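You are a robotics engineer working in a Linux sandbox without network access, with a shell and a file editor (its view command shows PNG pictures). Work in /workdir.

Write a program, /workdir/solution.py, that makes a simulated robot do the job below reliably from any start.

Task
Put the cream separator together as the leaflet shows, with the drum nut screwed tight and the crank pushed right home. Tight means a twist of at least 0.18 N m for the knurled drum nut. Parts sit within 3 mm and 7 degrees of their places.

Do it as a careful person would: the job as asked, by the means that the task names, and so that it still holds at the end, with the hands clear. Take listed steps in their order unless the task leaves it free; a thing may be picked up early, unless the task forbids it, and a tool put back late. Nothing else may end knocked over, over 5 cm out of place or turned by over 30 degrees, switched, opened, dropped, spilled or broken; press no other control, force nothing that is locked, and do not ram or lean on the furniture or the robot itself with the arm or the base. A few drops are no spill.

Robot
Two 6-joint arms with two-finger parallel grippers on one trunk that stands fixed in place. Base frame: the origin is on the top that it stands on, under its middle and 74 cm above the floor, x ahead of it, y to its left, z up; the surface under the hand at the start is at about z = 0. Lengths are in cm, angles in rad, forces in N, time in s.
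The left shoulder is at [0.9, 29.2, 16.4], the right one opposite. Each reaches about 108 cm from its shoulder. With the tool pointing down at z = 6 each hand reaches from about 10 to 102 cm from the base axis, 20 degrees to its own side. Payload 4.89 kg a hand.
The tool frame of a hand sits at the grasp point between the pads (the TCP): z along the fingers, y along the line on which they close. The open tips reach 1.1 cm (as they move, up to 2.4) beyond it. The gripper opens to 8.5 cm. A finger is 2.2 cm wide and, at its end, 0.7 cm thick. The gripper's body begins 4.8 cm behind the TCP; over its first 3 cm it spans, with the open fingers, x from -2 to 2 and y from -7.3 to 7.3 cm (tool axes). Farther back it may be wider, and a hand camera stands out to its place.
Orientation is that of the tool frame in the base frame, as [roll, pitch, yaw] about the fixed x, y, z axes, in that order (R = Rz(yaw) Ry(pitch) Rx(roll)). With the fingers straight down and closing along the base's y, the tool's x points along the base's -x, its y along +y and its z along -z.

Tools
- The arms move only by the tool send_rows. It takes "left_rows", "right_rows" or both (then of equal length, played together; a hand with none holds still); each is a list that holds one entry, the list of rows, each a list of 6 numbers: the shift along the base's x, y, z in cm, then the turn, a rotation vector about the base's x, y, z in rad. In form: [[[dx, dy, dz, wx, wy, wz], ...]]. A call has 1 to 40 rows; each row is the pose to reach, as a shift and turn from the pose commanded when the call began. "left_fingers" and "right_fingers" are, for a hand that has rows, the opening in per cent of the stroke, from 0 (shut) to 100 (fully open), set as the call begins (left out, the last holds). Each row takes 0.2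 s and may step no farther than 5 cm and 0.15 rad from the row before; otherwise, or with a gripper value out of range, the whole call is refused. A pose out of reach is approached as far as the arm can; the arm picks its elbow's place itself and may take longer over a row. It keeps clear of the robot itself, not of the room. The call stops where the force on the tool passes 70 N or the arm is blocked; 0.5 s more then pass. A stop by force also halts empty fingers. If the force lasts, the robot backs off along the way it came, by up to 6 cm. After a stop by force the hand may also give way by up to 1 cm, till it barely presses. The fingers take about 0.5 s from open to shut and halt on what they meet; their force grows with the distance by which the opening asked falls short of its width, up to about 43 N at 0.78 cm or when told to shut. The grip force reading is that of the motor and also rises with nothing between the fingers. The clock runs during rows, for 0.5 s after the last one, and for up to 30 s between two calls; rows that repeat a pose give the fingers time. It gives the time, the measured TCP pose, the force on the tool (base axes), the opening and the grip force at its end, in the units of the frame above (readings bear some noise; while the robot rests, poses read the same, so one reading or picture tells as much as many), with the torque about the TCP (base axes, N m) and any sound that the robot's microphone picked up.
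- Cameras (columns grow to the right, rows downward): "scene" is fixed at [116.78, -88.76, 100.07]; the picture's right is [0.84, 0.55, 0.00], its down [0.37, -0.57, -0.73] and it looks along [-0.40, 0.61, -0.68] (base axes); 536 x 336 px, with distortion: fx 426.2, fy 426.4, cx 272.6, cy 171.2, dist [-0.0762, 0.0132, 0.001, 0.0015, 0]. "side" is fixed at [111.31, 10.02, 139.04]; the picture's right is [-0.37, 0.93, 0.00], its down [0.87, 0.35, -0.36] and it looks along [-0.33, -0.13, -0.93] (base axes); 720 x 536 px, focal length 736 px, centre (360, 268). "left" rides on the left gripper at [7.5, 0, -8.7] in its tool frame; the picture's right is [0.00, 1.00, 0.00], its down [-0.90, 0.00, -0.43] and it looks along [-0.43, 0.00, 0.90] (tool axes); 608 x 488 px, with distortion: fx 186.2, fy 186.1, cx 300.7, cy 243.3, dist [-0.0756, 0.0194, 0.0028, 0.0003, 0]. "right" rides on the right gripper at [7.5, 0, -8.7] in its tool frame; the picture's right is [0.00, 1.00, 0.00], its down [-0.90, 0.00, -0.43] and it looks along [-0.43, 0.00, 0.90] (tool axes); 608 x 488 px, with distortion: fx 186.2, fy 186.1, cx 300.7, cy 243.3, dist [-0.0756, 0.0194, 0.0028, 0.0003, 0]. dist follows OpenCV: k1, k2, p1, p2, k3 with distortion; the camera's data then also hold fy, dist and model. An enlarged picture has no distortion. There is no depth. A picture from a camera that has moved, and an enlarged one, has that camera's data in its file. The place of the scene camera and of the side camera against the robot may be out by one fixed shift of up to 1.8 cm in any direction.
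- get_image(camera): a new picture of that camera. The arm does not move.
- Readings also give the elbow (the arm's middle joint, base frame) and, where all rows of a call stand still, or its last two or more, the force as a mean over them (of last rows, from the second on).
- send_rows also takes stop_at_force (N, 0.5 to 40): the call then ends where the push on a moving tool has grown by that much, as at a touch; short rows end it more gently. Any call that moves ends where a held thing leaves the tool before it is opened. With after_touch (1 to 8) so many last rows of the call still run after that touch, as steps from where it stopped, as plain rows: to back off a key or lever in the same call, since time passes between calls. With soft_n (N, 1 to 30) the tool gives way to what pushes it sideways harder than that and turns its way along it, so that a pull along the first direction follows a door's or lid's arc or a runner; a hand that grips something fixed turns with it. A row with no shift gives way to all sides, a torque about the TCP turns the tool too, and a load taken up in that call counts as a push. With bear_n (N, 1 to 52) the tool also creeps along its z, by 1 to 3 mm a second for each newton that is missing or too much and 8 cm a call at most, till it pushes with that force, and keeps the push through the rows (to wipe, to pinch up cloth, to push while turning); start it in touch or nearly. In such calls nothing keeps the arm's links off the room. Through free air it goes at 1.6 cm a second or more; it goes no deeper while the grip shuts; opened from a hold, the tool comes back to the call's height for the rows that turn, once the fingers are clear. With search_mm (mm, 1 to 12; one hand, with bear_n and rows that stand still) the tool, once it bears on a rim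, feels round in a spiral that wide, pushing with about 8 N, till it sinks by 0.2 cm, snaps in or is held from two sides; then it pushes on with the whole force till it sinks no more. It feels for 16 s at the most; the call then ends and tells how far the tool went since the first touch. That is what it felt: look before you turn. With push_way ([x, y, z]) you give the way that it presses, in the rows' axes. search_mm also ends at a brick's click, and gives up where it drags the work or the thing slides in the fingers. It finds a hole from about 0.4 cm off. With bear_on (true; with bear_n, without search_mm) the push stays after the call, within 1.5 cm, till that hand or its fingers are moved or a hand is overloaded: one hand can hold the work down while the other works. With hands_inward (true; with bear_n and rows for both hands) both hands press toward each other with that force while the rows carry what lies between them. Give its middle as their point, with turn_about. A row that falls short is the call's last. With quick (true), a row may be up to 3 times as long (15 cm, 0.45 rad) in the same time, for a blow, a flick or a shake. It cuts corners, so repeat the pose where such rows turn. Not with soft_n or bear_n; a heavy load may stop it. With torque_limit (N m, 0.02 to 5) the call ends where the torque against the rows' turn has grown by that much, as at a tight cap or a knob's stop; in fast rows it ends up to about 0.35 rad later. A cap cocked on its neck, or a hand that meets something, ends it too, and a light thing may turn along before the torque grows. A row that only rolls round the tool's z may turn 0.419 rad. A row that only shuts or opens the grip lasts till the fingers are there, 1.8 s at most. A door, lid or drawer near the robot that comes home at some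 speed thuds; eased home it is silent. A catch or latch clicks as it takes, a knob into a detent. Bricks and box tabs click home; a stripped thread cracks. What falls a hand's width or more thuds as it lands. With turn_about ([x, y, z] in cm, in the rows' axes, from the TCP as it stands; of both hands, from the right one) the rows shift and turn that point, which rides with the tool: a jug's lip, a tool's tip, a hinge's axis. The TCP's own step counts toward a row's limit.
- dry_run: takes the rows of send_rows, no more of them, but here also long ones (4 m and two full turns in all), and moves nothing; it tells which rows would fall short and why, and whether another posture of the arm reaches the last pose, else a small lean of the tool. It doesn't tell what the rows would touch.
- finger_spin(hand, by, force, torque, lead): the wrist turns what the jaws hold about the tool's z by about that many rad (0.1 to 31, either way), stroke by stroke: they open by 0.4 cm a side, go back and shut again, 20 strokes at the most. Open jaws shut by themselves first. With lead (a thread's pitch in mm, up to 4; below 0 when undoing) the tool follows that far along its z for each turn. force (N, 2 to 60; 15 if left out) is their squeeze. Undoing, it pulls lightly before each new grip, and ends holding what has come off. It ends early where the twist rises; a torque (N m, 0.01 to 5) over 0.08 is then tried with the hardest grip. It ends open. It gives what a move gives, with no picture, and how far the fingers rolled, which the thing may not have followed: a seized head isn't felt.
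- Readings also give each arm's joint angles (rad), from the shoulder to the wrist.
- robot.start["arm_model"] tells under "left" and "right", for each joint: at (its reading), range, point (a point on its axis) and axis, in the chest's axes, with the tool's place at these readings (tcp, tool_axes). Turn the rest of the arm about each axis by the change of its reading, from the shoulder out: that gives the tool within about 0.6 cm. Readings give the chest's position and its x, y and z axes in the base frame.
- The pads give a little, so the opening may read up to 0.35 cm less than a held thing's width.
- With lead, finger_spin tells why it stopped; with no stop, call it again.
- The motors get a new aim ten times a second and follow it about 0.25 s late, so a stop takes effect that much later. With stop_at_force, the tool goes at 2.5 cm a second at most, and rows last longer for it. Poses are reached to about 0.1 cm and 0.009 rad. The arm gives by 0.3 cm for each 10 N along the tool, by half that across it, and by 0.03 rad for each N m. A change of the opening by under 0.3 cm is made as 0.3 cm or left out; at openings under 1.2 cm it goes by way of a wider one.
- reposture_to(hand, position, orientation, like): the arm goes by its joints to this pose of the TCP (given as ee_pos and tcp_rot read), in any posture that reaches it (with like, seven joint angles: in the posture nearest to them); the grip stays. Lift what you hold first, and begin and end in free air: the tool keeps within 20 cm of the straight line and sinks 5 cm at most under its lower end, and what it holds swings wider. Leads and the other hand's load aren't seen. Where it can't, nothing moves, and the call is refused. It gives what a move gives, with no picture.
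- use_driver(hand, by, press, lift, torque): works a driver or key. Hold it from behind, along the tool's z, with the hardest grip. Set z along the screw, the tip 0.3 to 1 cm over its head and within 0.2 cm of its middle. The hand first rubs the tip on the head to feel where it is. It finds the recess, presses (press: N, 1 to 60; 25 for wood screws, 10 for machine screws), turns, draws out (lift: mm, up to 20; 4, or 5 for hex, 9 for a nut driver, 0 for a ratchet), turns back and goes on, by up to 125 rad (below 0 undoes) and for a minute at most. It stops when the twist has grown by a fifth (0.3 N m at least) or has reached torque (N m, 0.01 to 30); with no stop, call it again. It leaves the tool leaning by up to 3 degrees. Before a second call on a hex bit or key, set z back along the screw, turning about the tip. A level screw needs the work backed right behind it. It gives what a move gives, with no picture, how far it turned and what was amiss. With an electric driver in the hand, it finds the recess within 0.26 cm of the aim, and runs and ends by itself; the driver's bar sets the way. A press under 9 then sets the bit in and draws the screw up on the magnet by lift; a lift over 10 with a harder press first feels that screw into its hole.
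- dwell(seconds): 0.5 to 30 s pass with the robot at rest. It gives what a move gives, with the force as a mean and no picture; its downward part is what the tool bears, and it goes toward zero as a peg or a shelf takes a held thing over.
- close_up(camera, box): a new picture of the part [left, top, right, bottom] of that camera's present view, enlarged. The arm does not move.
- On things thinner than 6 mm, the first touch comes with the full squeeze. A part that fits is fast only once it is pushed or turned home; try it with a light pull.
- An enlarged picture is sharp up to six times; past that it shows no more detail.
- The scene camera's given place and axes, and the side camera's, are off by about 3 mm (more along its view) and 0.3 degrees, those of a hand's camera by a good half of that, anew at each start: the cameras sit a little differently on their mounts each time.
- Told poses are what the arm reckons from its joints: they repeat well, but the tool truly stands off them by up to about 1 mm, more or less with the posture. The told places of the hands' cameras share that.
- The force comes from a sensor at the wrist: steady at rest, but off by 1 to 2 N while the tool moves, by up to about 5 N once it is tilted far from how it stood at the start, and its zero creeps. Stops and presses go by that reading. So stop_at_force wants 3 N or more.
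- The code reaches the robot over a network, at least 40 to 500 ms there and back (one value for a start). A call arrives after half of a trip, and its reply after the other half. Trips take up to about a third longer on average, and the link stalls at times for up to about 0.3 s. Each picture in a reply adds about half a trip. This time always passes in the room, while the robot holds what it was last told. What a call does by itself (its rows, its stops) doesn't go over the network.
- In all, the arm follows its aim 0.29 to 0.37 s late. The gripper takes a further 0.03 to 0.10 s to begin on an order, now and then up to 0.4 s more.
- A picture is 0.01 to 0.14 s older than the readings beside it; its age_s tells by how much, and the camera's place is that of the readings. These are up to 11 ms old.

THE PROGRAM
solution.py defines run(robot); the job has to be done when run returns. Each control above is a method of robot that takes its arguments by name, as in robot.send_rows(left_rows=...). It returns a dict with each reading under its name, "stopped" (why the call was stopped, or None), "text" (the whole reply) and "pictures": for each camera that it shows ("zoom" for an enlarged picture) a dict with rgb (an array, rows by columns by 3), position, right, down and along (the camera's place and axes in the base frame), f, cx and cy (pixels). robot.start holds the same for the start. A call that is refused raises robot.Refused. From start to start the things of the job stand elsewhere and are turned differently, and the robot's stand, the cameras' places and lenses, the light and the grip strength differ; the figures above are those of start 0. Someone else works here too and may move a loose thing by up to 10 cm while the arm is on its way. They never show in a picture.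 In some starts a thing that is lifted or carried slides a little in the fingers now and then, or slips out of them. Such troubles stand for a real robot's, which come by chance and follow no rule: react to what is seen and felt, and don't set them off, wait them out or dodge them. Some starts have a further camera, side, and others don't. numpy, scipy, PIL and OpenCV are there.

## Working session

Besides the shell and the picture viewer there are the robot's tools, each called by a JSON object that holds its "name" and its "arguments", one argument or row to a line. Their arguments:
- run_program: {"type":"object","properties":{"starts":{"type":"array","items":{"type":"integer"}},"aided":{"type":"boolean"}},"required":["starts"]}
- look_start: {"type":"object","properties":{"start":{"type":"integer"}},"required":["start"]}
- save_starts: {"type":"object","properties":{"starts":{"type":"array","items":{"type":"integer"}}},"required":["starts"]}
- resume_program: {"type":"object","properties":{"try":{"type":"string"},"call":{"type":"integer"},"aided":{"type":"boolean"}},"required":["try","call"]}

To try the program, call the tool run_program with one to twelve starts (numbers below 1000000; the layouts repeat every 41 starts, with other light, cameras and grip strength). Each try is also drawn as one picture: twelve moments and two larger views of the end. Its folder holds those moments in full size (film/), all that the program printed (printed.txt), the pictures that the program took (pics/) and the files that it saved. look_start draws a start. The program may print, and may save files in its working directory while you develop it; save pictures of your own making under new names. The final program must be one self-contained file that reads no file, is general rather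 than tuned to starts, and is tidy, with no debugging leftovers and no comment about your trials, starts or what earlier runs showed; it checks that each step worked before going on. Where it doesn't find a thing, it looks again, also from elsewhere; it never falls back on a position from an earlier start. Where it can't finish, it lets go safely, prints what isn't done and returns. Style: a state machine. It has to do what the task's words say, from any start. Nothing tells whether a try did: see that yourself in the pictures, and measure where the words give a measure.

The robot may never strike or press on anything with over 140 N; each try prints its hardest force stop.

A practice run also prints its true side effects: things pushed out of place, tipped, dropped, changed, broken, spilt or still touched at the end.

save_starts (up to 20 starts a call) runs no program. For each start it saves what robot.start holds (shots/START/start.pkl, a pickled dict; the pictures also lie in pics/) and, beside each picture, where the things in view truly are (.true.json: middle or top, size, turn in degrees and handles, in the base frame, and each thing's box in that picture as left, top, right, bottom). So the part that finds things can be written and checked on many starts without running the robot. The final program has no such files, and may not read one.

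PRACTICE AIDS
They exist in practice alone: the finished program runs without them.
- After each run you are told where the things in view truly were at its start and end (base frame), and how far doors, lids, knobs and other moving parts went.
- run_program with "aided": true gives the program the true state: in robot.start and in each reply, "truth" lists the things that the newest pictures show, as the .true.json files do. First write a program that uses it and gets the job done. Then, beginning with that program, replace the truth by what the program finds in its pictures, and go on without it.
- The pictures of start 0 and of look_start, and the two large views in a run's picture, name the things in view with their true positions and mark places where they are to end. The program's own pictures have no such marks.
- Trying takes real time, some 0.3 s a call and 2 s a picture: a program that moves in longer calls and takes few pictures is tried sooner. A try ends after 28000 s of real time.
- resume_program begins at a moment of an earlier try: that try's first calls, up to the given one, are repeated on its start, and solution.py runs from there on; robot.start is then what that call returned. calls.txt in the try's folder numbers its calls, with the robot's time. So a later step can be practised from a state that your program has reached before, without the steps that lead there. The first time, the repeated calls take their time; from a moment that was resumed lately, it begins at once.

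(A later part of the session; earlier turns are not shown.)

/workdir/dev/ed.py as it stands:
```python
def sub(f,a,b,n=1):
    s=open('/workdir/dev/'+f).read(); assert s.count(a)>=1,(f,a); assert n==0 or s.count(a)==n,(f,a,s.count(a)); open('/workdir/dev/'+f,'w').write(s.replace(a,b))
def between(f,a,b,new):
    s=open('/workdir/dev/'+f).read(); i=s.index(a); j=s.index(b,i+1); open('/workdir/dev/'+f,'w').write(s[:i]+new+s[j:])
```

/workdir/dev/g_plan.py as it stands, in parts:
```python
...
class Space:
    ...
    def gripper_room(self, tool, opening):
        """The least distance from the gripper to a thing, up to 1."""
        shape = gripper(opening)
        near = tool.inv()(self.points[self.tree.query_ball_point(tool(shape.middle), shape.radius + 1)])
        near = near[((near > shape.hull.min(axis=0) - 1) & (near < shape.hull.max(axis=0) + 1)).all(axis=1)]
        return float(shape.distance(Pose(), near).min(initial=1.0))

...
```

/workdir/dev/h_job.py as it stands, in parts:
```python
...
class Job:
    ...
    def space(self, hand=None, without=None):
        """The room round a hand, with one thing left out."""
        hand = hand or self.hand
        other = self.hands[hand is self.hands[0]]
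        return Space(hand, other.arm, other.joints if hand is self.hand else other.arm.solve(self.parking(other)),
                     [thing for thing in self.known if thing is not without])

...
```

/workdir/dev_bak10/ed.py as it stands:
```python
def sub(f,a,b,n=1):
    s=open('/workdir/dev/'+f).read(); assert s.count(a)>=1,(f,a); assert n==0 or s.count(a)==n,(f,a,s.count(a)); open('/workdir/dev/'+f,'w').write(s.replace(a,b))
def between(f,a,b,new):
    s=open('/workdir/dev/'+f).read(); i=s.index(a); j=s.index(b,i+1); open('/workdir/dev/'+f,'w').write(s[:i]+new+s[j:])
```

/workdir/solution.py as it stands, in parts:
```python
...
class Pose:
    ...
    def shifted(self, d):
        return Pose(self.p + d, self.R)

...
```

```bash
cd /workdir/dev; ls; cat mk.sh; diff -r /workdir/dev_bak10 /workdir/dev --exclude='*.pyc' --exclude='__pycache__' | head -150
```

```text
_all.py
a_geom.py
b_parts.py
b_table.py
c_vis.py
d_arm.py
e1.py
e10.py
e11.py
e12.py
e13.py
e14.py
e15.py
e16.py
e17.py
e18.py
e19.py
e2.py
e20.py
e21.py
e22.py
e23.py
e24.py
e25.py
e26.py
e27.py
e3.py
e4.py
e5.py
e6.py
e7.py
e8.py
e9.py
e_fix1.py
e_fix2.py
e_fix3.py
e_fix4.py
e_fix5.py
e_hand.py
ed.py
f_find.py
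fl.sh
g_leaf.py
g_more.py
g_parts.py
g_plan.py
g_stand.py
geofit.py
h_job.py
lg.sh
lib0.py
mk.sh
ortho.py
t1.py
t_aim.py
t_anchor.py
t_arm.py
t_armov.py
t_bias.py
t_brush.py
t_c70.py
t_c70b.py
t_c76.py
t_c89.py
t_crank.py
t_crank2.py
t_det.py
t_det2.py
t_drum.py
t_end.py
t_end2.py
t_fix.py
t_k47.py
t_k49.py
t_leaf.py
t_lean.py
t_loc0.py
t_mem.py
t_mos.py
t_mos2.py
t_mov.py
t_n53.py
t_nr.py
t_panel.py
t_pipe.py
t_pipe2.py
t_pipe3.py
t_pipe4.py
t_pipe5.py
t_plan.py
t_pour.py
t_push.py
t_r88.py
t_rep.py
t_route.py
t_s2.py
t_seat.py
t_slide.py
t_so.py
t_st58.py
t_stat.py
t_tab.py
t_tilt.py
t_v.py
t_w10.py
t_w42.py
t_w9.py
t_why.py
t_x.py
top.sh
truth_047.json
ut.py
x_lib.py
y_crank.py
y_k.py
y_pour.py
y_seat.py
y_skip.py
y_touch.py
y_tq.py
z_dev.py
#!/bin/bash
# ./mk.sh [extra dev files]; no extras = the final program
cd /workdir/dev; cat a_geom.py b_parts.py b_table.py c_vis.py f_find.py d_arm.py e_hand.py g_plan.py h_job.py "$@" > /workdir/solution.py
python3 -m pyflakes /workdir/solution.py 2>/dev/null | head; python3 -c "import ast;ast.parse(open('/workdir/solution.py').read())"
diff -r '--exclude=*.pyc' '--exclude=__pycache__' /workdir/dev_bak10/_all.py /workdir/dev/_all.py
1300a1301,1302
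>         if "passed its limit" in (reply["stopped"] or ""):
>             print(f"{self.last['clock']:.0f} s: {reply['stopped']}")
1672c1674
<     if joints is None or space.arm_room(joints)[0] < 0.5:
---
>     if joints is None or space.arm_room(joints)[0] < 0.5 or space.gripper_room(goal, hand.opening if opening is None else opening) < 0:
1985c1987,1988
<             if joints is not None and abs(joints[5] - hand.joints[5]) < 2 and self.travel(aside, joints=joints):
---
>             clear = self.space().gripper_room(aside, hand.opening) > 0.8 and space.headroom(aside(gripper(hand.opening).hull)) > 0.8
>             if clear and joints is not None and abs(joints[5] - hand.joints[5]) < 2 and self.travel(aside, joints=joints):
2298c2301
<         """Slides the crank on as far as leaves room to open the fingers, so that it doesn't sag off its shaft."""
---
>         """Slides the crank on, so that it doesn't sag off its shaft, as far as the fingers can open clear of the gear housing."""
2300,2301c2303,2304
<         for more in (1.1, 0.8, 0.4, 0):
<             plan = plan_release(space, self.plan.grip, hand.hold, [load.shifted(-way * more)], way * 0.5, hand.joints)
---
>         for more in (1.1, 0.8, 0.5, 0.25, 0):
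>             plan = plan_release(space, self.plan.grip, hand.hold, [load.shifted(-way * (more + 0.6))], way * 0.5, hand.joints)
Only in /workdir/dev: e27.py
diff -r '--exclude=*.pyc' '--exclude=__pycache__' /workdir/dev_bak10/e_hand.py /workdir/dev/e_hand.py
170a171,172
>         if "passed its limit" in (reply["stopped"] or ""):
>             print(f"{self.last['clock']:.0f} s: {reply['stopped']}")
diff -r '--exclude=*.pyc' '--exclude=__pycache__' /workdir/dev_bak10/g_plan.py /workdir/dev/g_plan.py
370c370
<     if joints is None or space.arm_room(joints)[0] < 0.5:
---
>     if joints is None or space.arm_room(joints)[0] < 0.5 or space.gripper_room(goal, hand.opening if opening is None else opening) < 0:
diff -r '--exclude=*.pyc' '--exclude=__pycache__' /workdir/dev_bak10/h_job.py /workdir/dev/h_job.py
264c264,265
<             if joints is not None and abs(joints[5] - hand.joints[5]) < 2 and self.travel(aside, joints=joints):
---
>             clear = self.space().gripper_room(aside, hand.opening) > 0.8 and space.headroom(aside(gripper(hand.opening).hull)) > 0.8
>             if clear and joints is not None and abs(joints[5] - hand.joints[5]) < 2 and self.travel(aside, joints=joints):
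577c578
<         """Slides the crank on as far as leaves room to open the fingers, so that it doesn't sag off its shaft."""
---
>         """Slides the crank on, so that it doesn't sag off its shaft, as far as the fingers can open clear of the gear housing."""
579,580c580,581
<         for more in (1.1, 0.8, 0.4, 0):
<             plan = plan_release(space, self.plan.grip, hand.hold, [load.shifted(-way * more)], way * 0.5, hand.joints)
---
>         for more in (1.1, 0.8, 0.5, 0.25, 0):
>             plan = plan_release(space, self.plan.grip, hand.hold, [load.shifted(-way * (more + 0.6))], way * 0.5, hand.joints)
Only in /workdir/dev: t_so.py
Only in /workdir/dev: y_crank.py
```

```bash
cd /workdir/dev; grep -n "def slide_on" -A 90 *.py | grep -v "^e[0-9]" | head -160
```

```text
_all.py:2300:    def slide_on(self):
_all.py-2301-        """Slides the crank on, so that it doesn't sag off its shaft, as far as the fingers can open clear of the gear housing."""
_all.py-2302-        hand, way, space, load = self.hand, self.way, self.space(), self.plan.tool @ self.hand.hold
_all.py-2303-        for more in (1.1, 0.8, 0.5, 0.25, 0):
_all.py-2304-            plan = plan_release(space, self.plan.grip, hand.hold, [load.shifted(-way * (more + 0.6))], way * 0.5, hand.joints)
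_all.py-2305-            if plan and plan.cost < self.plan.cost + 1:
_all.py-2306-                break
_all.py-2307-        hand.move(hand.pose.shifted(-way * (self.short() + more)), step=0.3, stop_at_force=6.0)
_all.py-2308-        return State.RELEASE
_all.py-2309-
_all.py-2310-    def turn_onto_spindle(self):
_all.py-2311-        """Turns the drum bottom under a light push till its square socket drops onto the spindle."""
_all.py-2312-        hand = self.hand
_all.py-2313-        for _ in range(6):
_all.py-2314-            start = hand.pose
_all.py-2315-            hand.play([start.turned(turn(-Z * 0.04 * (i + 1))) for i in range(8)], bear_n=5, torque_limit=0.1)
_all.py-2316-            if self.short() < 0.65 or not self.holds():
_all.py-2317-                break
_all.py-2318-        hand.move(hand.pose.turned(turn(Z * 0.05)))
_all.py-2319-        hand.bear(-Z, 8)
_all.py-2320-
_all.py-2321-    def resists(self):
_all.py-2322-        """Turns the nut on slowly, in the hardest grip. Tells whether it resists as a tight one does."""
_all.py-2323-        hand = self.hand
_all.py-2324-        hand.move(hand.pose.turned(turn(Z * max(hand.joints[5] + 1 - hand.arm.high[5], 0))))
_all.py-2325-        hand.fingers(0.0)
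_all.py-2326-        stopped = hand.play([hand.pose.turned(turn(-Z * 0.02 * (i + 1))) for i in range(40)], torque_limit=TIGHT)
_all.py-2327-        return "torque" in (stopped or "")
_all.py-2328-
_all.py-2329-    def tighten(self):
_all.py-2330-        """Starts the nut on its thread, takes it at its full depth, and spins it down till it is tight.
_all.py-2331-
_all.py-2332-        A nut that lies the wrong way up slides down its thread and never gets tight.
_all.py-2333-        """
_all.py-2334-        hand, start, thing = self.hand, self.hand.pose, self.hand.held
_all.py-2335-        hand.play([start.turned(turn(-Z * 0.14 * (i + 1))) for i in range(27)], bear_n=5, torque_limit=0.15)
_all.py-2336-        thing.pose = hand.load
_all.py-2337-        high = max(thing.pose.p[2] - self.machine.pose(self.step.seat.p)[2], 0)
_all.py-2338-        above = hand.pose(Z * tip_reach(hand.opening))[2] - thing.pose.p[2] - 0.25
_all.py-2339-        if above > 0.1:
_all.py-2340-            hand.fingers(self.plan.grip.open)
_all.py-2341-            hand.move(hand.pose.shifted(-Z * above), step=0.5)
_all.py-2342-        for _ in range(int(high * 10 / THREAD * FULL / 14 + 1.8)):
_all.py-2343-            reply = self.link.call("finger_spin", hand=hand.side, by=14, force=25, torque=TIGHT + 0.08, lead=THREAD)
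_all.py-2344-            self.tight = "torque asked" in reply["text"] or self.resists()
_all.py-2345-            if self.tight:
_all.py-2346-                break
_all.py-2347-        self.let_go(3)
_all.py-2348-        if self.tight:
_all.py-2349-            return State.CHECK
_all.py-2350-        self.tries += 5
_all.py-2351-        if high > 0.25:
_all.py-2352-            return self.retry("it doesn't get tight", State.INSPECT)
_all.py-2353-        thing.pose = thing.pose.turned(turn(X * np.pi), thing.middle)
_all.py-2354-        self.loose.append(thing)
_all.py-2355-        return self.retry("it lies the wrong way up")
_all.py-2356-
_all.py-2357-    def release(self):
_all.py-2358-        """Lets go of the part. The fingers rise over the machine's top, or come out from under the crank's hub."""
_all.py-2359-        hand, out = self.hand, self.plan.grip.way_out(self.hand.pose)
_all.py-2360-        if self.step.part is crank:
_all.py-2361-            self.let_go(4, 2 * unit(out * [1, 1, 0]) * (out[2] < 0.72))
_all.py-2362-            return State.PUSH_HOME
_all.py-2363-        top = max(self.machine.top, Thing(self.step.part, hand.load).top)
_all.py-2364-        self.let_go(max(5, (top + 1 - hand.pose(Z * tip_reach(0.0))[2]) * (out[2] > 0.9)))
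_all.py-2365-        return State.CHECK
_all.py-2366-
_all.py-2367-    def push_home(self):
_all.py-2368-        """Pushes the crank onto its shaft with the shut fingers, and takes them off upward, so that it doesn't follow."""
_all.py-2369-        way, seat, back = self.way, self.machine.pose @ self.step.seat, self.step.mouth + 0.6
_all.py-2370-        plans = filter(None, [plan_push(self.space(hand), seat(X * 2.4), way, back) for hand in self.hands])
_all.py-2371-        plan = min(plans, key=lambda plan: plan.cost + 1.5 * (plan.hand is not self.hand), default=None)
_all.py-2372-        if plan:
_all.py-2373-            self.loose.append(Thing(crank, seat.shifted(way * self.step.drop)))
_all.py-2374-            self.use(plan.hand)
_all.py-2375-            arrived = self.travel(plan.tool.shifted(way * back), 0.0, plan.joints)
_all.py-2376-            self.loose.pop()
_all.py-2377-            if arrived:
_all.py-2378-                hand = self.hand
_all.py-2379-                hand.creep(plan.tool.shifted(-way * 0.4), way, (0.8, 1.6))
_all.py-2380-                hand.bear(-way, 10, rows=15)
_all.py-2381-                hand.move(hand.pose.shifted(way * 0.45), step=0.4)
_all.py-2382-                above = hand.pose.shifted(way * 0.2 + Z * 2.9)
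_all.py-2383-                if hand.move(above, step=0.4, stop_at_force=5.0):
_all.py-2384-                    hand.fingers(1.5)
_all.py-2385-                hand.move(above, above.shifted(way * 2.3), step=1.0)
_all.py-2386-        return State.CHECK
_all.py-2387-
_all.py-2388-    def sits(self, views):
_all.py-2389-        """Whether the pictures show the part in its place, rather than short of it, or what it would hide there."""
_all.py-2390-        step, machine = self.step, copy.copy(self.machine)
--
--
h_job.py:577:    def slide_on(self):
h_job.py-578-        """Slides the crank on, so that it doesn't sag off its shaft, as far as the fingers can open clear of the gear housing."""
h_job.py-579-        hand, way, space, load = self.hand, self.way, self.space(), self.plan.tool @ self.hand.hold
h_job.py-580-        for more in (1.1, 0.8, 0.5, 0.25, 0):
h_job.py-581-            plan = plan_release(space, self.plan.grip, hand.hold, [load.shifted(-way * (more + 0.6))], way * 0.5, hand.joints)
h_job.py-582-            if plan and plan.cost < self.plan.cost + 1:
h_job.py-583-                break
h_job.py-584-        hand.move(hand.pose.shifted(-way * (self.short() + more)), step=0.3, stop_at_force=6.0)
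h_job.py-585-        return State.RELEASE
h_job.py-586-
h_job.py-587-    def turn_onto_spindle(self):
h_job.py-588-        """Turns the drum bottom under a light push till its square socket drops onto the spindle."""
h_job.py-589-        hand = self.hand
h_job.py-590-        for _ in range(6):
h_job.py-591-            start = hand.pose
h_job.py-592-            hand.play([start.turned(turn(-Z * 0.04 * (i + 1))) for i in range(8)], bear_n=5, torque_limit=0.1)
h_job.py-593-            if self.short() < 0.65 or not self.holds():
h_job.py-594-                break
h_job.py-595-        hand.move(hand.pose.turned(turn(Z * 0.05)))
h_job.py-596-        hand.bear(-Z, 8)
h_job.py-597-
h_job.py-598-    def resists(self):
h_job.py-599-        """Turns the nut on slowly, in the hardest grip. Tells whether it resists as a tight one does."""
h_job.py-600-        hand = self.hand
h_job.py-601-        hand.move(hand.pose.turned(turn(Z * max(hand.joints[5] + 1 - hand.arm.high[5], 0))))
h_job.py-602-        hand.fingers(0.0)
h_job.py-603-        stopped = hand.play([hand.pose.turned(turn(-Z * 0.02 * (i + 1))) for i in range(40)], torque_limit=TIGHT)
h_job.py-604-        return "torque" in (stopped or "")
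h_job.py-605-
h_job.py-606-    def tighten(self):
h_job.py-607-        """Starts the nut on its thread, takes it at its full depth, and spins it down till it is tight.
h_job.py-608-
h_job.py-609-        A nut that lies the wrong way up slides down its thread and never gets tight.
h_job.py-610-        """
h_job.py-611-        hand, start, thing = self.hand, self.hand.pose, self.hand.held
h_job.py-612-        hand.play([start.turned(turn(-Z * 0.14 * (i + 1))) for i in range(27)], bear_n=5, torque_limit=0.15)
h_job.py-613-        thing.pose = hand.load
h_job.py-614-        high = max(thing.pose.p[2] - self.machine.pose(self.step.seat.p)[2], 0)
h_job.py-615-        above = hand.pose(Z * tip_reach(hand.opening))[2] - thing.pose.p[2] - 0.25
h_job.py-616-        if above > 0.1:
h_job.py-617-            hand.fingers(self.plan.grip.open)
h_job.py-618-            hand.move(hand.pose.shifted(-Z * above), step=0.5)
h_job.py-619-        for _ in range(int(high * 10 / THREAD * FULL / 14 + 1.8)):
h_job.py-620-            reply = self.link.call("finger_spin", hand=hand.side, by=14, force=25, torque=TIGHT + 0.08, lead=THREAD)
h_job.py-621-            self.tight = "torque asked" in reply["text"] or self.resists()
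h_job.py-622-            if self.tight:
h_job.py-623-                break
h_job.py-624-        self.let_go(3)
h_job.py-625-        if self.tight:
h_job.py-626-            return State.CHECK
h_job.py-627-        self.tries += 5
h_job.py-628-        if high > 0.25:
h_job.py-629-            return self.retry("it doesn't get tight", State.INSPECT)
h_job.py-630-        thing.pose = thing.pose.turned(turn(X * np.pi), thing.middle)
h_job.py-631-        self.loose.append(thing)
h_job.py-632-        return self.retry("it lies the wrong way up")
h_job.py-633-
h_job.py-634-    def release(self):
h_job.py-635-        """Lets go of the part. The fingers rise over the machine's top, or come out from under the crank's hub."""
h_job.py-636-        hand, out = self.hand, self.plan.grip.way_out(self.hand.pose)
h_job.py-637-        if self.step.part is crank:
h_job.py-638-            self.let_go(4, 2 * unit(out * [1, 1, 0]) * (out[2] < 0.72))
h_job.py-639-            return State.PUSH_HOME
h_job.py-640-        top = max(self.machine.top, Thing(self.step.part, hand.load).top)
h_job.py-641-        self.let_go(max(5, (top + 1 - hand.pose(Z * tip_reach(0.0))[2]) * (out[2] > 0.9)))
h_job.py-642-        return State.CHECK
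h_job.py-643-
```

```bash
cd /workdir/dev; cat t_so.py; sed -n 500,586p h_job.py
```

```text
from t_plan import *
from t_k49 import setup
for run,n,k in (('044_start47',47,1),('044_start43',43,0),('045_start77',77,0)):
    J=setup(run,n,len(STEPS)-1); J.loose=[]; h=J.hand=J.hands[k]; sp=J.space()
    t=Thing(crank,J.machine.pose@STEPS[-1].seat)
    for more,tool,grip in grasps(t,crank.grips):
        hold=tool.inv()@t.pose; p=plan_seating(sp,grip,hold,STEPS[-1],J.machine.pose,h.joints)
        if not p or p.cost>3.5: continue
        load=p.tool@hold; res=[]
        for margin,mores in ((0,(1.1,.8,.4,0)),(0.6,(1.1,.8,.5,.25,0))):
            for m in mores:
                q=plan_release(sp,grip,hold,[load.shifted(-J.way*(m+margin))],J.way*.5,p.joints)
                if q and q.cost<p.cost+1: break
            res.append(round(1.2-m,2))
        print(n,'grip',crank.grips.index(grip),'lean %.0f cost %.1f'%(np.degrees(lean_of(p.tool)),p.cost),'old/new out',res,'room',[round(sp.gripper_room(p.tool.shifted(-J.way*(1.2-o)),grip.open),2) for o in (1.2,.95,.7,.4,.1)])
        if hand.opening < plan.grip.ask + 0.15:
            return self.lost()
        sure = sure and self.see_load()
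        goal = aimed @ hand.hold.inv() if sure else plan.tool
        hand.creep(goal.shifted((hand.pose.p - goal.p) * [1, 1, 0] - Z * 1.2), Z, [1.2], force=3.0)
        thing.pose, self.spot = hand.load, hand.load(thing.shape.middle)
        sure = sure and self.holds() and thing.part.at_rest(thing.pose.R)
        self.let_go(5)
        self.loose += [thing] if sure else []
        self.shunned += [self.plan.tool] * (self.tries > 2)
        blocked, self.misses = self.misses >= 3, 0
        return self.retry("put down to be taken anew", State.HUNT if not sure else State.INSPECT if blocked else State.CHOOSE)

    def see_load(self, views=()):
        """Looks how the held thing sits in the fingers. Tells whether it shows there."""
        hand, thing, others = self.hand, self.hand.held, [(self.machine.shape, self.machine.pose)]
        views, best = [hand.look(hand.load(thing.shape.hull), 0.9), *views], Fit(hand.load)
        tool, pads = hand.pose, hand.pose(Z * (tip_reach(hand.opening) - 0.5))
        for shift, angle in [(0, 0), (0.6, 0), (0, 0.2), (0, -0.2), (1.2, 0), (0.6, 0.4), (0.6, -0.4)]:
            start = hand.load.shifted(-Z * shift).turned(turn(tool.R[:, 1] * angle), pads)
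            fit = fit_shape(thing.shape, start, views, (0.3, 0.1, 0.2, 0.04, 0.1, 0.06), others, frame=tool.R)
            best = fit if fit.support > best.support + 0.03 else best
            if best.support > SEEN * 1.5:
                break
        hand.hold = tool.inv() @ best.pose
        return best.support > SEEN * 0.8

    def aim(self):
        """Looks at the part and the machine, and sets the part right before its place."""
        hand, step, machine = self.hand, self.step, self.machine
        top = machine.points[np.linalg.norm(machine.points - hand.load.p, axis=1) < 16]
        if not self.follow_machine([hand.look(top, 0.5)], (hand.held.shape, hand.load)):
            return State.FIND_STAND
        seen = self.see_load(self.onlook(hand.load.p - 2 * self.way, (hand.held.shape, hand.load)))
        if not self.holds() or not seen:
            return self.lost()
        seat = machine.pose @ step.seat.shifted(step.way * self.drop)
        spin = heading(seat.R.T @ hand.load.R[:, 0])
        spin -= wrap(spin, step.part.period) if step.part.period else 0.0
        goal = seat @ Pose(R=turn(Z * spin)) @ hand.hold.inv()
        if np.linalg.norm(rotvec_of(goal.R @ self.plan.tool.R.T)) > 0.15:
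            return State.CARRY
        self.plan.tool = goal
        return State.INSERT

    def short(self):
        """How far the held part is from where it is to be let go."""
        return float((self.hand.load.p - (self.plan.tool @ self.hand.hold).p) @ self.way)

    def insert(self):
        """Lowers the part by feel, and presses it home."""
        hand, step, way = self.hand, self.step, self.way
        goal = self.plan.tool.shifted(-way * 0.25)
        hand.creep(goal, way, [step.mouth - self.drop + 0.25])
        if not self.holds():
            return self.lost(in_the_air=False)
        if step.part is drum and 0.3 < self.short() < 1.6:
            self.turn_onto_spindle()
        elif self.short() > 0.3:
            hand.bear(-way, 8, search_mm=3)
            if self.short() > 0.3 and self.holds():
                hand.creep(goal.shifted(hand.pose.p - goal.p - way * ((hand.pose.p - goal.p) @ way)), way, force=6.0)
            elif step.seat.p[2] > SHAFT_TOP:  # feeling round drags the loose parts under it aside
                hand.move(hand.pose.shifted(0.7 * (goal.p - hand.pose.p) * [1, 1, 0]), step=0.3)
        if not self.holds():
            return self.lost(in_the_air=False)
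        if self.short() > 0.3:
            hand.move(hand.pose.shifted(way * (step.travel - self.drop - self.short())), step=1.5)
            if not self.holds():
                return self.lost(in_the_air=False)
            self.misses += 1
            self.tell("it doesn't go on")
            return State.AIM if self.misses < 3 else State.SET_DOWN
        if step.press:
            hand.bear(-way, step.press)
        return {nut: State.TIGHTEN, crank: State.SLIDE_ON}.get(step.part, State.RELEASE)

    def slide_on(self):
        """Slides the crank on, so that it doesn't sag off its shaft, as far as the fingers can open clear of the gear housing."""
        hand, way, space, load = self.hand, self.way, self.space(), self.plan.tool @ self.hand.hold
        for more in (1.1, 0.8, 0.5, 0.25, 0):
            plan = plan_release(space, self.plan.grip, hand.hold, [load.shifted(-way * (more + 0.6))], way * 0.5, hand.joints)
            if plan and plan.cost < self.plan.cost + 1:
                break
        hand.move(hand.pose.shifted(-way * (self.short() + more)), step=0.3, stop_at_force=6.0)
        return State.RELEASE
```

```bash
cd /workdir/dev; sed -i 's/for margin,mores in ((0,(1.1,.8,.4,0)),(0.6,(1.1,.8,.5,.25,0))):/for margin,mores in ((0,(1.1,.8,.4,0)),(0.35,(1.1,.8,.6,.4,0.2,0)),(0.6,(1.1,.8,.5,.25,0))):/' t_so.py; head -20 t_plan.py; time timeout 200 python3 t_so.py 2>&1 | tail -50
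```

```text
# offline planning test on surveyed layouts
import os; os.environ['OMP_NUM_THREADS']='1'; os.environ['OPENBLAS_NUM_THREADS']='1'
import sys; sys.path.insert(0,'/workdir/dev')
from ut import *
globals().update(G:=lib('a_geom.py','b_parts.py','b_table.py','c_vis.py','f_find.py','d_arm.py','e_hand.py','g_plan.py','h_job.py'))
import pickle,time
PARTS=list(dict.fromkeys(s.part for s in STEPS))
from multiprocessing import Pool
class Fake:
    class Refused(Exception): pass
    def __init__(s,n): s.start=pickle.load(open(f'/workdir/shots/{n%41}/start.pkl','rb'))
def put(h,P,j=None):
    j=h.arm.solve(P,j); L=h.link.last=dict(h.link.last)
    L[h.side+'_ee_pos']=P.p; L[h.side+'_tcp_rot']=Rotation.from_matrix(P.R).as_euler('xyz'); L[h.side+'_joint angles']=np.insert(j,2,0)
def make(n,f=None):
    J=Job(Fake(n)); PB={p.name:p for p in PARTS+FIXTURES+[stand]}
    th=[Thing(PB[nm],Pose(p,R),s) for nm,p,R,s in pickle.load(open(f or f'/workdir/surveys/{n}_found.pkl','rb'))]
    J.fixtures=[t for t in th if t.part in FIXTURES]; J.machine=[t for t in th if t.part is stand][0]; J.loose=[t for t in th if t.part in PARTS]
    for t in J.fixtures+[J.machine]: t.pose.p[2]=0
    if not f: J.fixtures+=[Thing(pedestal,t.pose) for t in J.fixtures if t.part is tray]
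47 grip 0 lean 10 cost 0.6 old/new out [0.1, 0.1, 0.4] room [1.0, 1.0, 1.0, 0.85, 0.56]
47 grip 0 lean 20 cost 0.5 old/new out [0.1, 0.1, 0.4] room [1.0, 1.0, 1.0, 0.76, 0.47]
47 grip 0 lean 30 cost 0.6 old/new out [0.1, 0.4, 0.7] room [1.0, 1.0, 1.0, 0.74, 0.46]
47 grip 0 lean 30 cost 0.6 old/new out [0.1, 0.1, 0.4] room [1.0, 1.0, 1.0, 0.74, 0.46]
47 grip 0 lean 40 cost 0.7 old/new out [0.1, 0.1, 0.4] room [1.0, 1.0, 1.0, 0.78, 0.5]
47 grip 0 lean 40 cost 0.6 old/new out [0.1, 0.1, 0.4] room [1.0, 1.0, 1.0, 0.78, 0.5]
47 grip 0 lean 50 cost 0.7 old/new out [0.1, 0.1, 0.1] room [1.0, 1.0, 1.0, 0.82, 0.53]
47 grip 0 lean 50 cost 0.7 old/new out [0.1, 0.1, 0.1] room [1.0, 1.0, 1.0, 0.82, 0.53]
47 grip 0 lean 60 cost 1.1 old/new out [0.1, 0.1, 0.1] room [1.0, 1.0, 1.0, 0.94, 0.66]
47 grip 0 lean 60 cost 1.2 old/new out [0.1, 0.1, 0.1] room [1.0, 1.0, 1.0, 0.94, 0.66]
47 grip 1 lean 55 cost 3.2 old/new out [1.2, 1.2, 1.2] room [0.07, 0.0, 0.0, 0.0, 0.0]
47 grip 1 lean 55 cost 2.1 old/new out [0.4, 0.8, 1.2] room [0.29, 0.25, 0.2, 0.18, 0.1]
47 grip 2 lean 55 cost 2.2 old/new out [0.8, 1.2, 1.2] room [0.27, 0.19, 0.11, 0.06, 0.06]
43 grip 1 lean 55 cost 2.1 old/new out [1.2, 1.2, 1.2] room [0.07, 0.0, 0.0, 0.0, 0.0]
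43 grip 1 lean 55 cost 1.0 old/new out [0.1, 0.4, 0.7] room [0.29, 0.25, 0.2, 0.18, 0.1]
43 grip 1 lean 65 cost 1.9 old/new out [0.4, 0.6, 0.95] room [0.39, 0.33, 0.24, 0.15, 0.07]
43 grip 1 lean 65 cost 1.8 old/new out [0.1, 0.4, 0.7] room [0.67, 0.63, 0.56, 0.48, 0.21]
43 grip 2 lean 55 cost 2.5 old/new out [1.2, 1.2, 1.2] room [0.01, 0.0, 0.0, 0.0, 0.0]
43 grip 2 lean 55 cost 1.0 old/new out [0.8, 1.0, 1.2] room [0.27, 0.19, 0.11, 0.06, 0.06]
43 grip 2 lean 65 cost 2.8 old/new out [1.2, 1.2, 1.2] room [0.07, 0.1, 0.07, 0.0, 0.0]
43 grip 2 lean 65 cost 1.9 old/new out [0.1, 0.6, 0.7] room [0.37, 0.37, 0.29, 0.19, 0.09]
43 grip 2 lean 65 cost 1.9 old/new out [0.1, 0.4, 0.7] room [0.71, 0.63, 0.56, 0.47, 0.23]
77 grip 0 lean 10 cost 0.5 old/new out [0.1, 0.1, 0.4] room [1.0, 1.0, 1.0, 0.85, 0.56]
77 grip 0 lean 20 cost 0.5 old/new out [0.1, 0.1, 0.4] room [1.0, 1.0, 1.0, 0.76, 0.47]
77 grip 0 lean 30 cost 0.9 old/new out [0.1, 0.4, 0.7] room [1.0, 1.0, 1.0, 0.74, 0.46]
77 grip 0 lean 30 cost 0.5 old/new out [0.1, 0.1, 0.4] room [1.0, 1.0, 1.0, 0.74, 0.46]
77 grip 0 lean 40 cost 1.0 old/new out [0.1, 0.1, 0.4] room [1.0, 1.0, 1.0, 0.78, 0.5]
77 grip 0 lean 40 cost 0.6 old/new out [0.1, 0.1, 0.4] room [1.0, 1.0, 1.0, 0.78, 0.5]
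77 grip 0 lean 50 cost 1.5 old/new out [0.1, 0.1, 0.1] room [1.0, 1.0, 1.0, 0.82, 0.53]
77 grip 0 lean 50 cost 0.9 old/new out [0.1, 0.1, 0.1] room [1.0, 1.0, 1.0, 0.82, 0.53]
77 grip 1 lean 55 cost 2.0 old/new out [0.4, 0.8, 0.95] room [0.29, 0.25, 0.2, 0.18, 0.1]
77 grip 1 lean 55 cost 3.0 old/new out [1.2, 1.2, 1.2] room [0.07, 0.0, 0.0, 0.0, 0.0]
77 grip 1 lean 55 cost 2.8 old/new out [1.2, 1.2, 1.2] room [0.07, 0.0, 0.0, 0.0, 0.0]
77 grip 1 lean 55 cost 1.8 old/new out [0.8, 0.8, 1.2] room [0.29, 0.25, 0.2, 0.18, 0.1]
77 grip 2 lean 55 cost 2.0 old/new out [0.8, 1.2, 1.2] room [0.27, 0.19, 0.11, 0.06, 0.06]
77 grip 2 lean 55 cost 3.4 old/new out [1.2, 1.2, 1.2] room [0.01, 0.0, 0.0, 0.0, 0.0]
77 grip 2 lean 55 cost 3.3 old/new out [1.2, 1.2, 1.2] room [0.01, 0.0, 0.0, 0.0, 0.0]
77 grip 2 lean 55 cost 1.9 old/new out [0.8, 1.2, 1.2] room [0.27, 0.19, 0.11, 0.06, 0.06]
real	0m9.717s
user	0m9.675s
sys	0m0.036s
```

```bash
cd /workdir/dev; cat > e28.py <<'EOF'
from ed import sub
sub('h_job.py','for more in (1.1, 0.8, 0.5, 0.25, 0):','for more in (1.1, 0.8, 0.6, 0.4, 0.2, 0):')
sub('h_job.py','load.shifted(-way * (more + 0.6))','load.shifted(-way * (more + 0.35))')
EOF
python3 e28.py; sed -n 160,180p e_hand.py; sed -n 362,376p g_plan.py; ./mk.sh; awk 'length>140{print FILENAME": "FNR": "length}' /workdir/solution.py | head; wc /workdir/solution.py; diff /workdir/sol_047.py /workdir/solution.py
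```

```text
class Link:
    """The connection to the robot; keeps the newest readings."""

    def __init__(self, robot):
        self.robot, self.last = robot, robot.start

    def call(self, control, **arguments):
        reply = getattr(self.robot, control)(**arguments)
        self.last = reply if "left_ee_pos" in reply else {**self.last, **reply}
        if "passed its limit" in (reply["stopped"] or ""):
            print(f"{self.last['clock']:.0f} s: {reply['stopped']}")
        return reply

def plan_route(space, goal, opening, joints=None):
    """Legs that take the hand, and what it holds, up, across and down to goal by the lowest clear way; or None.

    Where no straight way across is clear, it goes round. An arm that starts with too little room has to gain some.
    """
    hand, arm = space.hand, space.arm
    joints = arm.solve(goal, joints)
    if joints is None or space.arm_room(joints)[0] < 0.5 or space.gripper_room(goal, hand.opening if opening is None else opening) < 0:
        return None
    allowed, cramped = max(space.arm_room(end)[1] for end in (hand.joints, joints)) + 0.5, space.arm_room(hand.joints)[0] - 0.2
    body = np.vstack([gripper(width).points[::7] for width in {hand.opening, hand.opening if opening is None else opening}])
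    palm = body[body[:, 2] < -4.5]
    if hand.held:
        body = np.vstack([body, hand.hold(hand.held.shape.points[::3])])
  2546  16720 136127 /workdir/solution.py
1294a1295,1296
>         if "passed its limit" in (reply["stopped"] or ""):
>             print(f"{self.last['clock']:.0f} s: {reply['stopped']}")
1665c1667
<     if joints is None or space.arm_room(joints)[0] < 0.5:
---
>     if joints is None or space.arm_room(joints)[0] < 0.5 or space.gripper_room(goal, hand.opening if opening is None else opening) < 0:
1977c1979,1980
<             if joints is not None and abs(joints[5] - hand.joints[5]) < 2 and self.travel(aside, joints=joints):
---
>             clear = self.space().gripper_room(aside, hand.opening) > 0.8 and space.headroom(aside(gripper(hand.opening).hull)) > 0.8
>             if clear and joints is not None and abs(joints[5] - hand.joints[5]) < 2 and self.travel(aside, joints=joints):
2290c2293
<         """Slides the crank on as far as leaves room to open the fingers, so that it doesn't sag off its shaft."""
---
>         """Slides the crank on, so that it doesn't sag off its shaft, as far as the fingers can open clear of the gear housing."""
2292,2293c2295,2296
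<         for more in (1.1, 0.8, 0.4, 0):
<             plan = plan_release(space, self.plan.grip, hand.hold, [load.shifted(-way * more)], way * 0.5, hand.joints)
---
>         for more in (1.1, 0.8, 0.6, 0.4, 0.2, 0):
>             plan = plan_release(space, self.plan.grip, hand.hold, [load.shifted(-way * (more + 0.35))], way * 0.5, hand.joints)
```

```bash
cd /workdir/dev; cat > e29.py <<'EOF'
from ed import sub
sub('e_hand.py','(reply["stopped"] or "")','(reply.get("stopped") or "")')
EOF
python3 e29.py; grep -n "def gripper_room" -B2 -A 22 g_plan.py; grep -n "def headroom" -A 10 g_plan.py; grep -n "self.travel(" h_job.py; grep -n "def travel" -A 32 h_job.py
```

```text
31-        return float((low[:, 2] - self.floor(low)).min())
32-
33:    def gripper_room(self, tool, opening):
34-        """The least distance from the gripper to a thing, up to 1."""
35-        shape = gripper(opening)
36-        near = tool.inv()(self.points[self.tree.query_ball_point(tool(shape.middle), shape.radius + 1)])
37-        near = near[((near > shape.hull.min(axis=0) - 1) & (near < shape.hull.max(axis=0) + 1)).all(axis=1)]
38-        return float(shape.distance(Pose(), near).min(initial=1.0))
39-
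40-    def room(self, points):
41-        """The least distance from these points to a thing, the bench or the other arm, up to 3."""
42-        things = self.tree.query(points, distance_upper_bound=3)[0].min()
43-        arm = (np.linalg.norm(points[::12, None] - self.other, axis=2) - self.other_radii).min() - 3
44-        return min(things, self.headroom(points), arm, 3.0)
45-
46-    def arm_room(self, joints):
47-        """The least room round the arm's links, and how far the upper arm, which may if it is steep, brushes the leaflet aside."""
48-        middles, radii = self.arm.links(joints)
49-        other = (np.linalg.norm(middles[:, None] - self.other, axis=2) - self.other_radii).min(axis=1) - 3
50-        paper, give = self.paper.query(middles)[0] - 0.5, (radii >= 5) * np.interp(joints[1], (0.45, 0.8), (8, 0))
51-        housings = np.interp(np.linalg.norm(middles - middles[-1], axis=1), (8, 14), (0, 2))  # stand out behind the hand
52-        room = np.min([self.solid.query(middles)[0] - housings, other, middles[:, 2] - 0.8, paper + give], axis=0)
53-        return float((room - radii).min()), float(np.max(radii - paper, initial=0))
54-
55-    def posture(self, tool, shifts, sweep=0.0):
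28:    def headroom(self, points):
29-        """How far the lowest of these points is over what lies under it."""
30-        low = points[points[:, 2] < points[:, 2].min() + 1]
31-        return float((low[:, 2] - self.floor(low)).min())
32-
33-    def gripper_room(self, tool, opening):
34-        """The least distance from the gripper to a thing, up to 1."""
35-        shape = gripper(opening)
36-        near = tool.inv()(self.points[self.tree.query_ball_point(tool(shape.middle), shape.radius + 1)])
37-        near = near[((near > shape.hull.min(axis=0) - 1) & (near < shape.hull.max(axis=0) + 1)).all(axis=1)]
38-        return float(shape.distance(Pose(), near).min(initial=1.0))
96:            self.travel(self.parking(self.hand))
107:            if self.travel(places[np.argmin([max(cost, 0.3) for _, cost in postures])], 8.5):
124:                if posture and self.travel(place, None if hand.held else 8.5, posture[0]):
131:        if self.travel(pointing_down((33 + shift[0], (8 + shift[1]) * SIDES[self.hand.side], 52)), 8.5):
145:            if self.travel(pointing_down(self.machine.pose.p + Z * height, yaw), 8.5):
265:            if clear and joints is not None and abs(joints[5] - hand.joints[5]) < 2 and self.travel(aside, joints=joints):
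303:        return self.travel(plan.tool.shifted(out * (min(inside, 3.5) + distance)), plan.grip.open, plan.joints)
446:            if self.travel(plan.tool.shifted(Z * 2.5), 0.0, plan.joints):
486:            self.travel(foot.tool, joints=foot.joints)
487:        arrived = self.holds() and self.travel(goal, joints=plan.joints)
498:        self.travel(plan.tool.shifted(Z * (2 if self.holds() else 5)), joints=plan.joints)
652:            arrived = self.travel(plan.tool.shifted(way * back), 0.0, plan.joints)
790:        if plan and self.travel(plan.tool, joints=plan.joints):
824:        self.travel(self.parking(hand))
80:    def travel(self, goal, opening=None, joints=None):
81-        """Takes the working hand to a pose by a clear way. Tells whether it got there."""
82-        hand, space = self.hand, self.space()
83-        legs = plan_route(space, goal, opening, joints)
84-        if legs is None:
85-            return False
86-        hand.move(*legs, step=3.0 if hand.held else 4.5, opening=opening)
87-        self.brushed |= space.arm_room(hand.joints)[1] > 0.8
88-        return np.linalg.norm(hand.pose.p - goal.p) < 1 and np.linalg.norm(rotvec_of(goal.R @ hand.pose.R.T)) < 0.1
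89-
90-    def parking(self, hand):
91-        return pointing_down((29, 29 * SIDES[hand.side], 60))
92-
93-    def use(self, hand):
94-        """Parks the working hand, if it is another, and works with this one from now on."""
95-        if hand is not self.hand:
96-            self.travel(self.parking(self.hand))
97-            if self.machine:
98-                self.machine.pose = self.machine.pose.shifted(hand.bias - self.hand.bias)
99-            self.hand = hand
100-
101-    def overlook(self, shift=(0, 0)):
102-        """Pictures of the working hand's half of the bench, from two places."""
103-        hand, side, sights = self.hand, SIDES[self.hand.side], []
104-        for x, y, middle in ((57, 32, 30), (53, 9, 13)):
105-            places = [pointing_down((x + shift[0] - back, (y + shift[1] - back) * side, 42)) for back in (0, 3, 6, 9)]
106-            postures = [self.space().posture(place, []) or (None, np.inf) for place in places]
107-            if self.travel(places[np.argmin([max(cost, 0.3) for _, cost in postures])], 8.5):
108-                sights.append([hand.look([[x + a, middle * side + y + b, 0] for a in (-15.5, 15.5) for b in (-18, 18)], 0)
109-                               for x in (33.5, 64) for y in (-17.5, 17.5)])
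110-        return sights
111-
112-    def look_round(self, points, height):
```

```bash
cd /workdir/dev; grep -n "def distance" -A 14 a_geom.py b_parts.py c_vis.py d_arm.py | head -60
```

```text
a_geom.py:158:    def distance(self, points):
a_geom.py-159-        """From each point to the body's surface."""
a_geom.py-160-        q = np.c_[np.hypot(points[:, 0], points[:, 1]), points[:, 2]][:, None]
a_geom.py-161-        d = self.b - self.a
a_geom.py-162-        share = np.clip(((q - self.a) * d).sum(2) / (d * d).sum(1), 0, 1)
a_geom.py-163-        return np.linalg.norm(q - self.a - share[:, :, None] * d, axis=2).min(axis=1)
a_geom.py-164-
a_geom.py-165-    def skin(self, step):
a_geom.py-166-        """Points spread over the surface."""
a_geom.py-167-        found = []
a_geom.py-168-        for a, b in zip(self.a, self.b):
a_geom.py-169-            for r, z in np.linspace(a, b, int(np.linalg.norm(b - a) / step) + 2)[:-1]:
a_geom.py-170-                t = np.linspace(0, 2 * np.pi, max(int(2 * np.pi * r / step), 6), endpoint=False)
a_geom.py-171-                found.append(np.c_[r * np.cos(t), r * np.sin(t), np.full(len(t), z)])
a_geom.py-172-        return np.vstack(found)
--
a_geom.py:205:    def distance(self, points):
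a_geom.py-206-        return np.linalg.norm(np.maximum(np.maximum(self.low - points, points - self.high), 0), axis=1)
a_geom.py-207-
a_geom.py-208-    def skin(self, step):
a_geom.py-209-        axes = [np.linspace(a, b, int((b - a) / step) + 2) for a, b in zip(self.low, self.high)]
a_geom.py-210-        points = np.stack(np.meshgrid(*axes), -1).reshape(-1, 3)
a_geom.py-211-        return points[((points == self.low) | (points == self.high)).any(axis=1)]
a_geom.py-212-
a_geom.py-213-
a_geom.py-214-class Balls:
a_geom.py-215-    """Spheres that may hide other things."""
a_geom.py-216-
a_geom.py-217-    def __init__(self, middles, radii):
a_geom.py-218-        self.middles, self.radii = middles, radii
a_geom.py-219-
--
a_geom.py:251:    def distance(self, pose, points):
a_geom.py-252-        return np.min([piece.distance((pose @ piece.place).inv()(points)) for piece in self.pieces], axis=0)
a_geom.py-253-
a_geom.py-254-    def edges(self, pose, eye, step, others=()):
a_geom.py-255-        """Points and directions (in the thing's frame) of the edges that an eye sees."""
a_geom.py-256-        points, ways, lifted = [], [], []
a_geom.py-257-        for piece in self.pieces:
a_geom.py-258-            e = piece.edges((pose @ piece.place).inv()(eye), step)
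a_geom.py-259-            points.append(piece.place(e[:, :3]))
a_geom.py-260-            ways.append(e[:, 3:6] @ piece.place.R.T)
a_geom.py-261-            lifted.append(pose(piece.place(e[:, :3] + 0.012 * e[:, 6:])))
a_geom.py-262-        points, ways, lifted = np.vstack(points), np.vstack(ways), np.vstack(lifted)
a_geom.py-263-        seen = ~self.hides(pose, lifted, eye)
a_geom.py-264-        for shape, where in others:
a_geom.py-265-            seen[seen] = ~shape.hides(where, lifted[seen], eye)
```

```bash
cd /workdir/dev; cat > e30.py <<'EOF'
from ed import sub
sub('g_plan.py',' or space.gripper_room(goal, hand.opening if opening is None else opening) < 0:',':')
EOF
python3 e30.py; ./mk.sh; diff /workdir/sol_047.py /workdir/solution.py; awk 'length>140{print FILENAME": "FNR": "length}' /workdir/solution.py; sed -n 250,275p h_job.py; cp /workdir/solution.py /workdir/sol_049.py; grep -n "open(\|truth\|\.save\|imwrite" /workdir/solution.py
```

```text
1294a1295,1296
>         if "passed its limit" in (reply.get("stopped") or ""):
>             print(f"{self.last['clock']:.0f} s: {reply['stopped']}")
1977c1979,1980
<             if joints is not None and abs(joints[5] - hand.joints[5]) < 2 and self.travel(aside, joints=joints):
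---
>             clear = self.space().gripper_room(aside, hand.opening) > 0.8 and space.headroom(aside(gripper(hand.opening).hull)) > 0.8
>             if clear and joints is not None and abs(joints[5] - hand.joints[5]) < 2 and self.travel(aside, joints=joints):
2290c2293
<         """Slides the crank on as far as leaves room to open the fingers, so that it doesn't sag off its shaft."""
---
>         """Slides the crank on, so that it doesn't sag off its shaft, as far as the fingers can open clear of the gear housing."""
2292,2293c2295,2296
<         for more in (1.1, 0.8, 0.4, 0):
<             plan = plan_release(space, self.plan.grip, hand.hold, [load.shifted(-way * more)], way * 0.5, hand.joints)
---
>         for more in (1.1, 0.8, 0.6, 0.4, 0.2, 0):
>             plan = plan_release(space, self.plan.grip, hand.hold, [load.shifted(-way * (more + 0.35))], way * 0.5, hand.joints)
        levels = [*space.floor(fit.pose(thing.shape.hull)), 1.7 if thing.part in (seal, disc, brass_cone) else 0.0]
        rest = min(levels, key=lambda height: abs(height - fit.pose.p[2]))
        tilt = max(fit.pose.tilt, thing.pose.tilt * self.on_pedestal(thing))
        if tilt < 0.2 and abs(rest - fit.pose.p[2]) < 0.4 and not thing.part.pipe:
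            pivot = fit.pose(Z * 7 * (thing.part is stopper))  # of the stopper, little but the handle shows
            flat, ray = fit.pose.turned(swing(fit.pose.axis, Z), pivot), pivot - views[0].eye
            flat = flat.shifted(ray * (rest - flat.p[2]) / ray[2])
            level_fit = fit_shape(thing.shape, flat, views, (0.2, 0.2, 0.02, 0, 0, spin), others)
            if level_fit.support > max(fit.support - (0.2 if thing.part is stopper else 0.07), SEEN):
                thing.pose = level_fit.pose
                return True
        for yaw in (1.2, -1.2, 0.6, -0.6):
            aside = hand.pose.turned(turn(Z * yaw), thing.middle)
            joints = hand.arm.solve(aside, hand.joints)
            clear = self.space().gripper_room(aside, hand.opening) > 0.8 and space.headroom(aside(gripper(hand.opening).hull)) > 0.8
            if clear and joints is not None and abs(joints[5] - hand.joints[5]) < 2 and self.travel(aside, joints=joints):
                views.append(hand.look(fit.pose(thing.part.outline), 1.0))
                break
        fit = max((fit_anew(thing.shape, pose, views, (0.4, 0.4, 0.4, 0.1, 0.1, spin), others, pose.R)
                   for pose in (fit.pose, Pose(fit.pose.p, thing.pose.R))), key=lambda fit: fit.support)
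        if thing.part.pipe:
            fit = fit_shape(thing.shape, fit_pipe(thing.part, fit.pose, views, others).pose, views, SETTLED, others)
        thing.pose = fit.pose
        return fit.support > SEEN

    def recheck(self, sights):
2405:    def reopen(self, part):
2491:        self.reopen(chamber)
2528:            self.reopen(self.shifted.pop())
```

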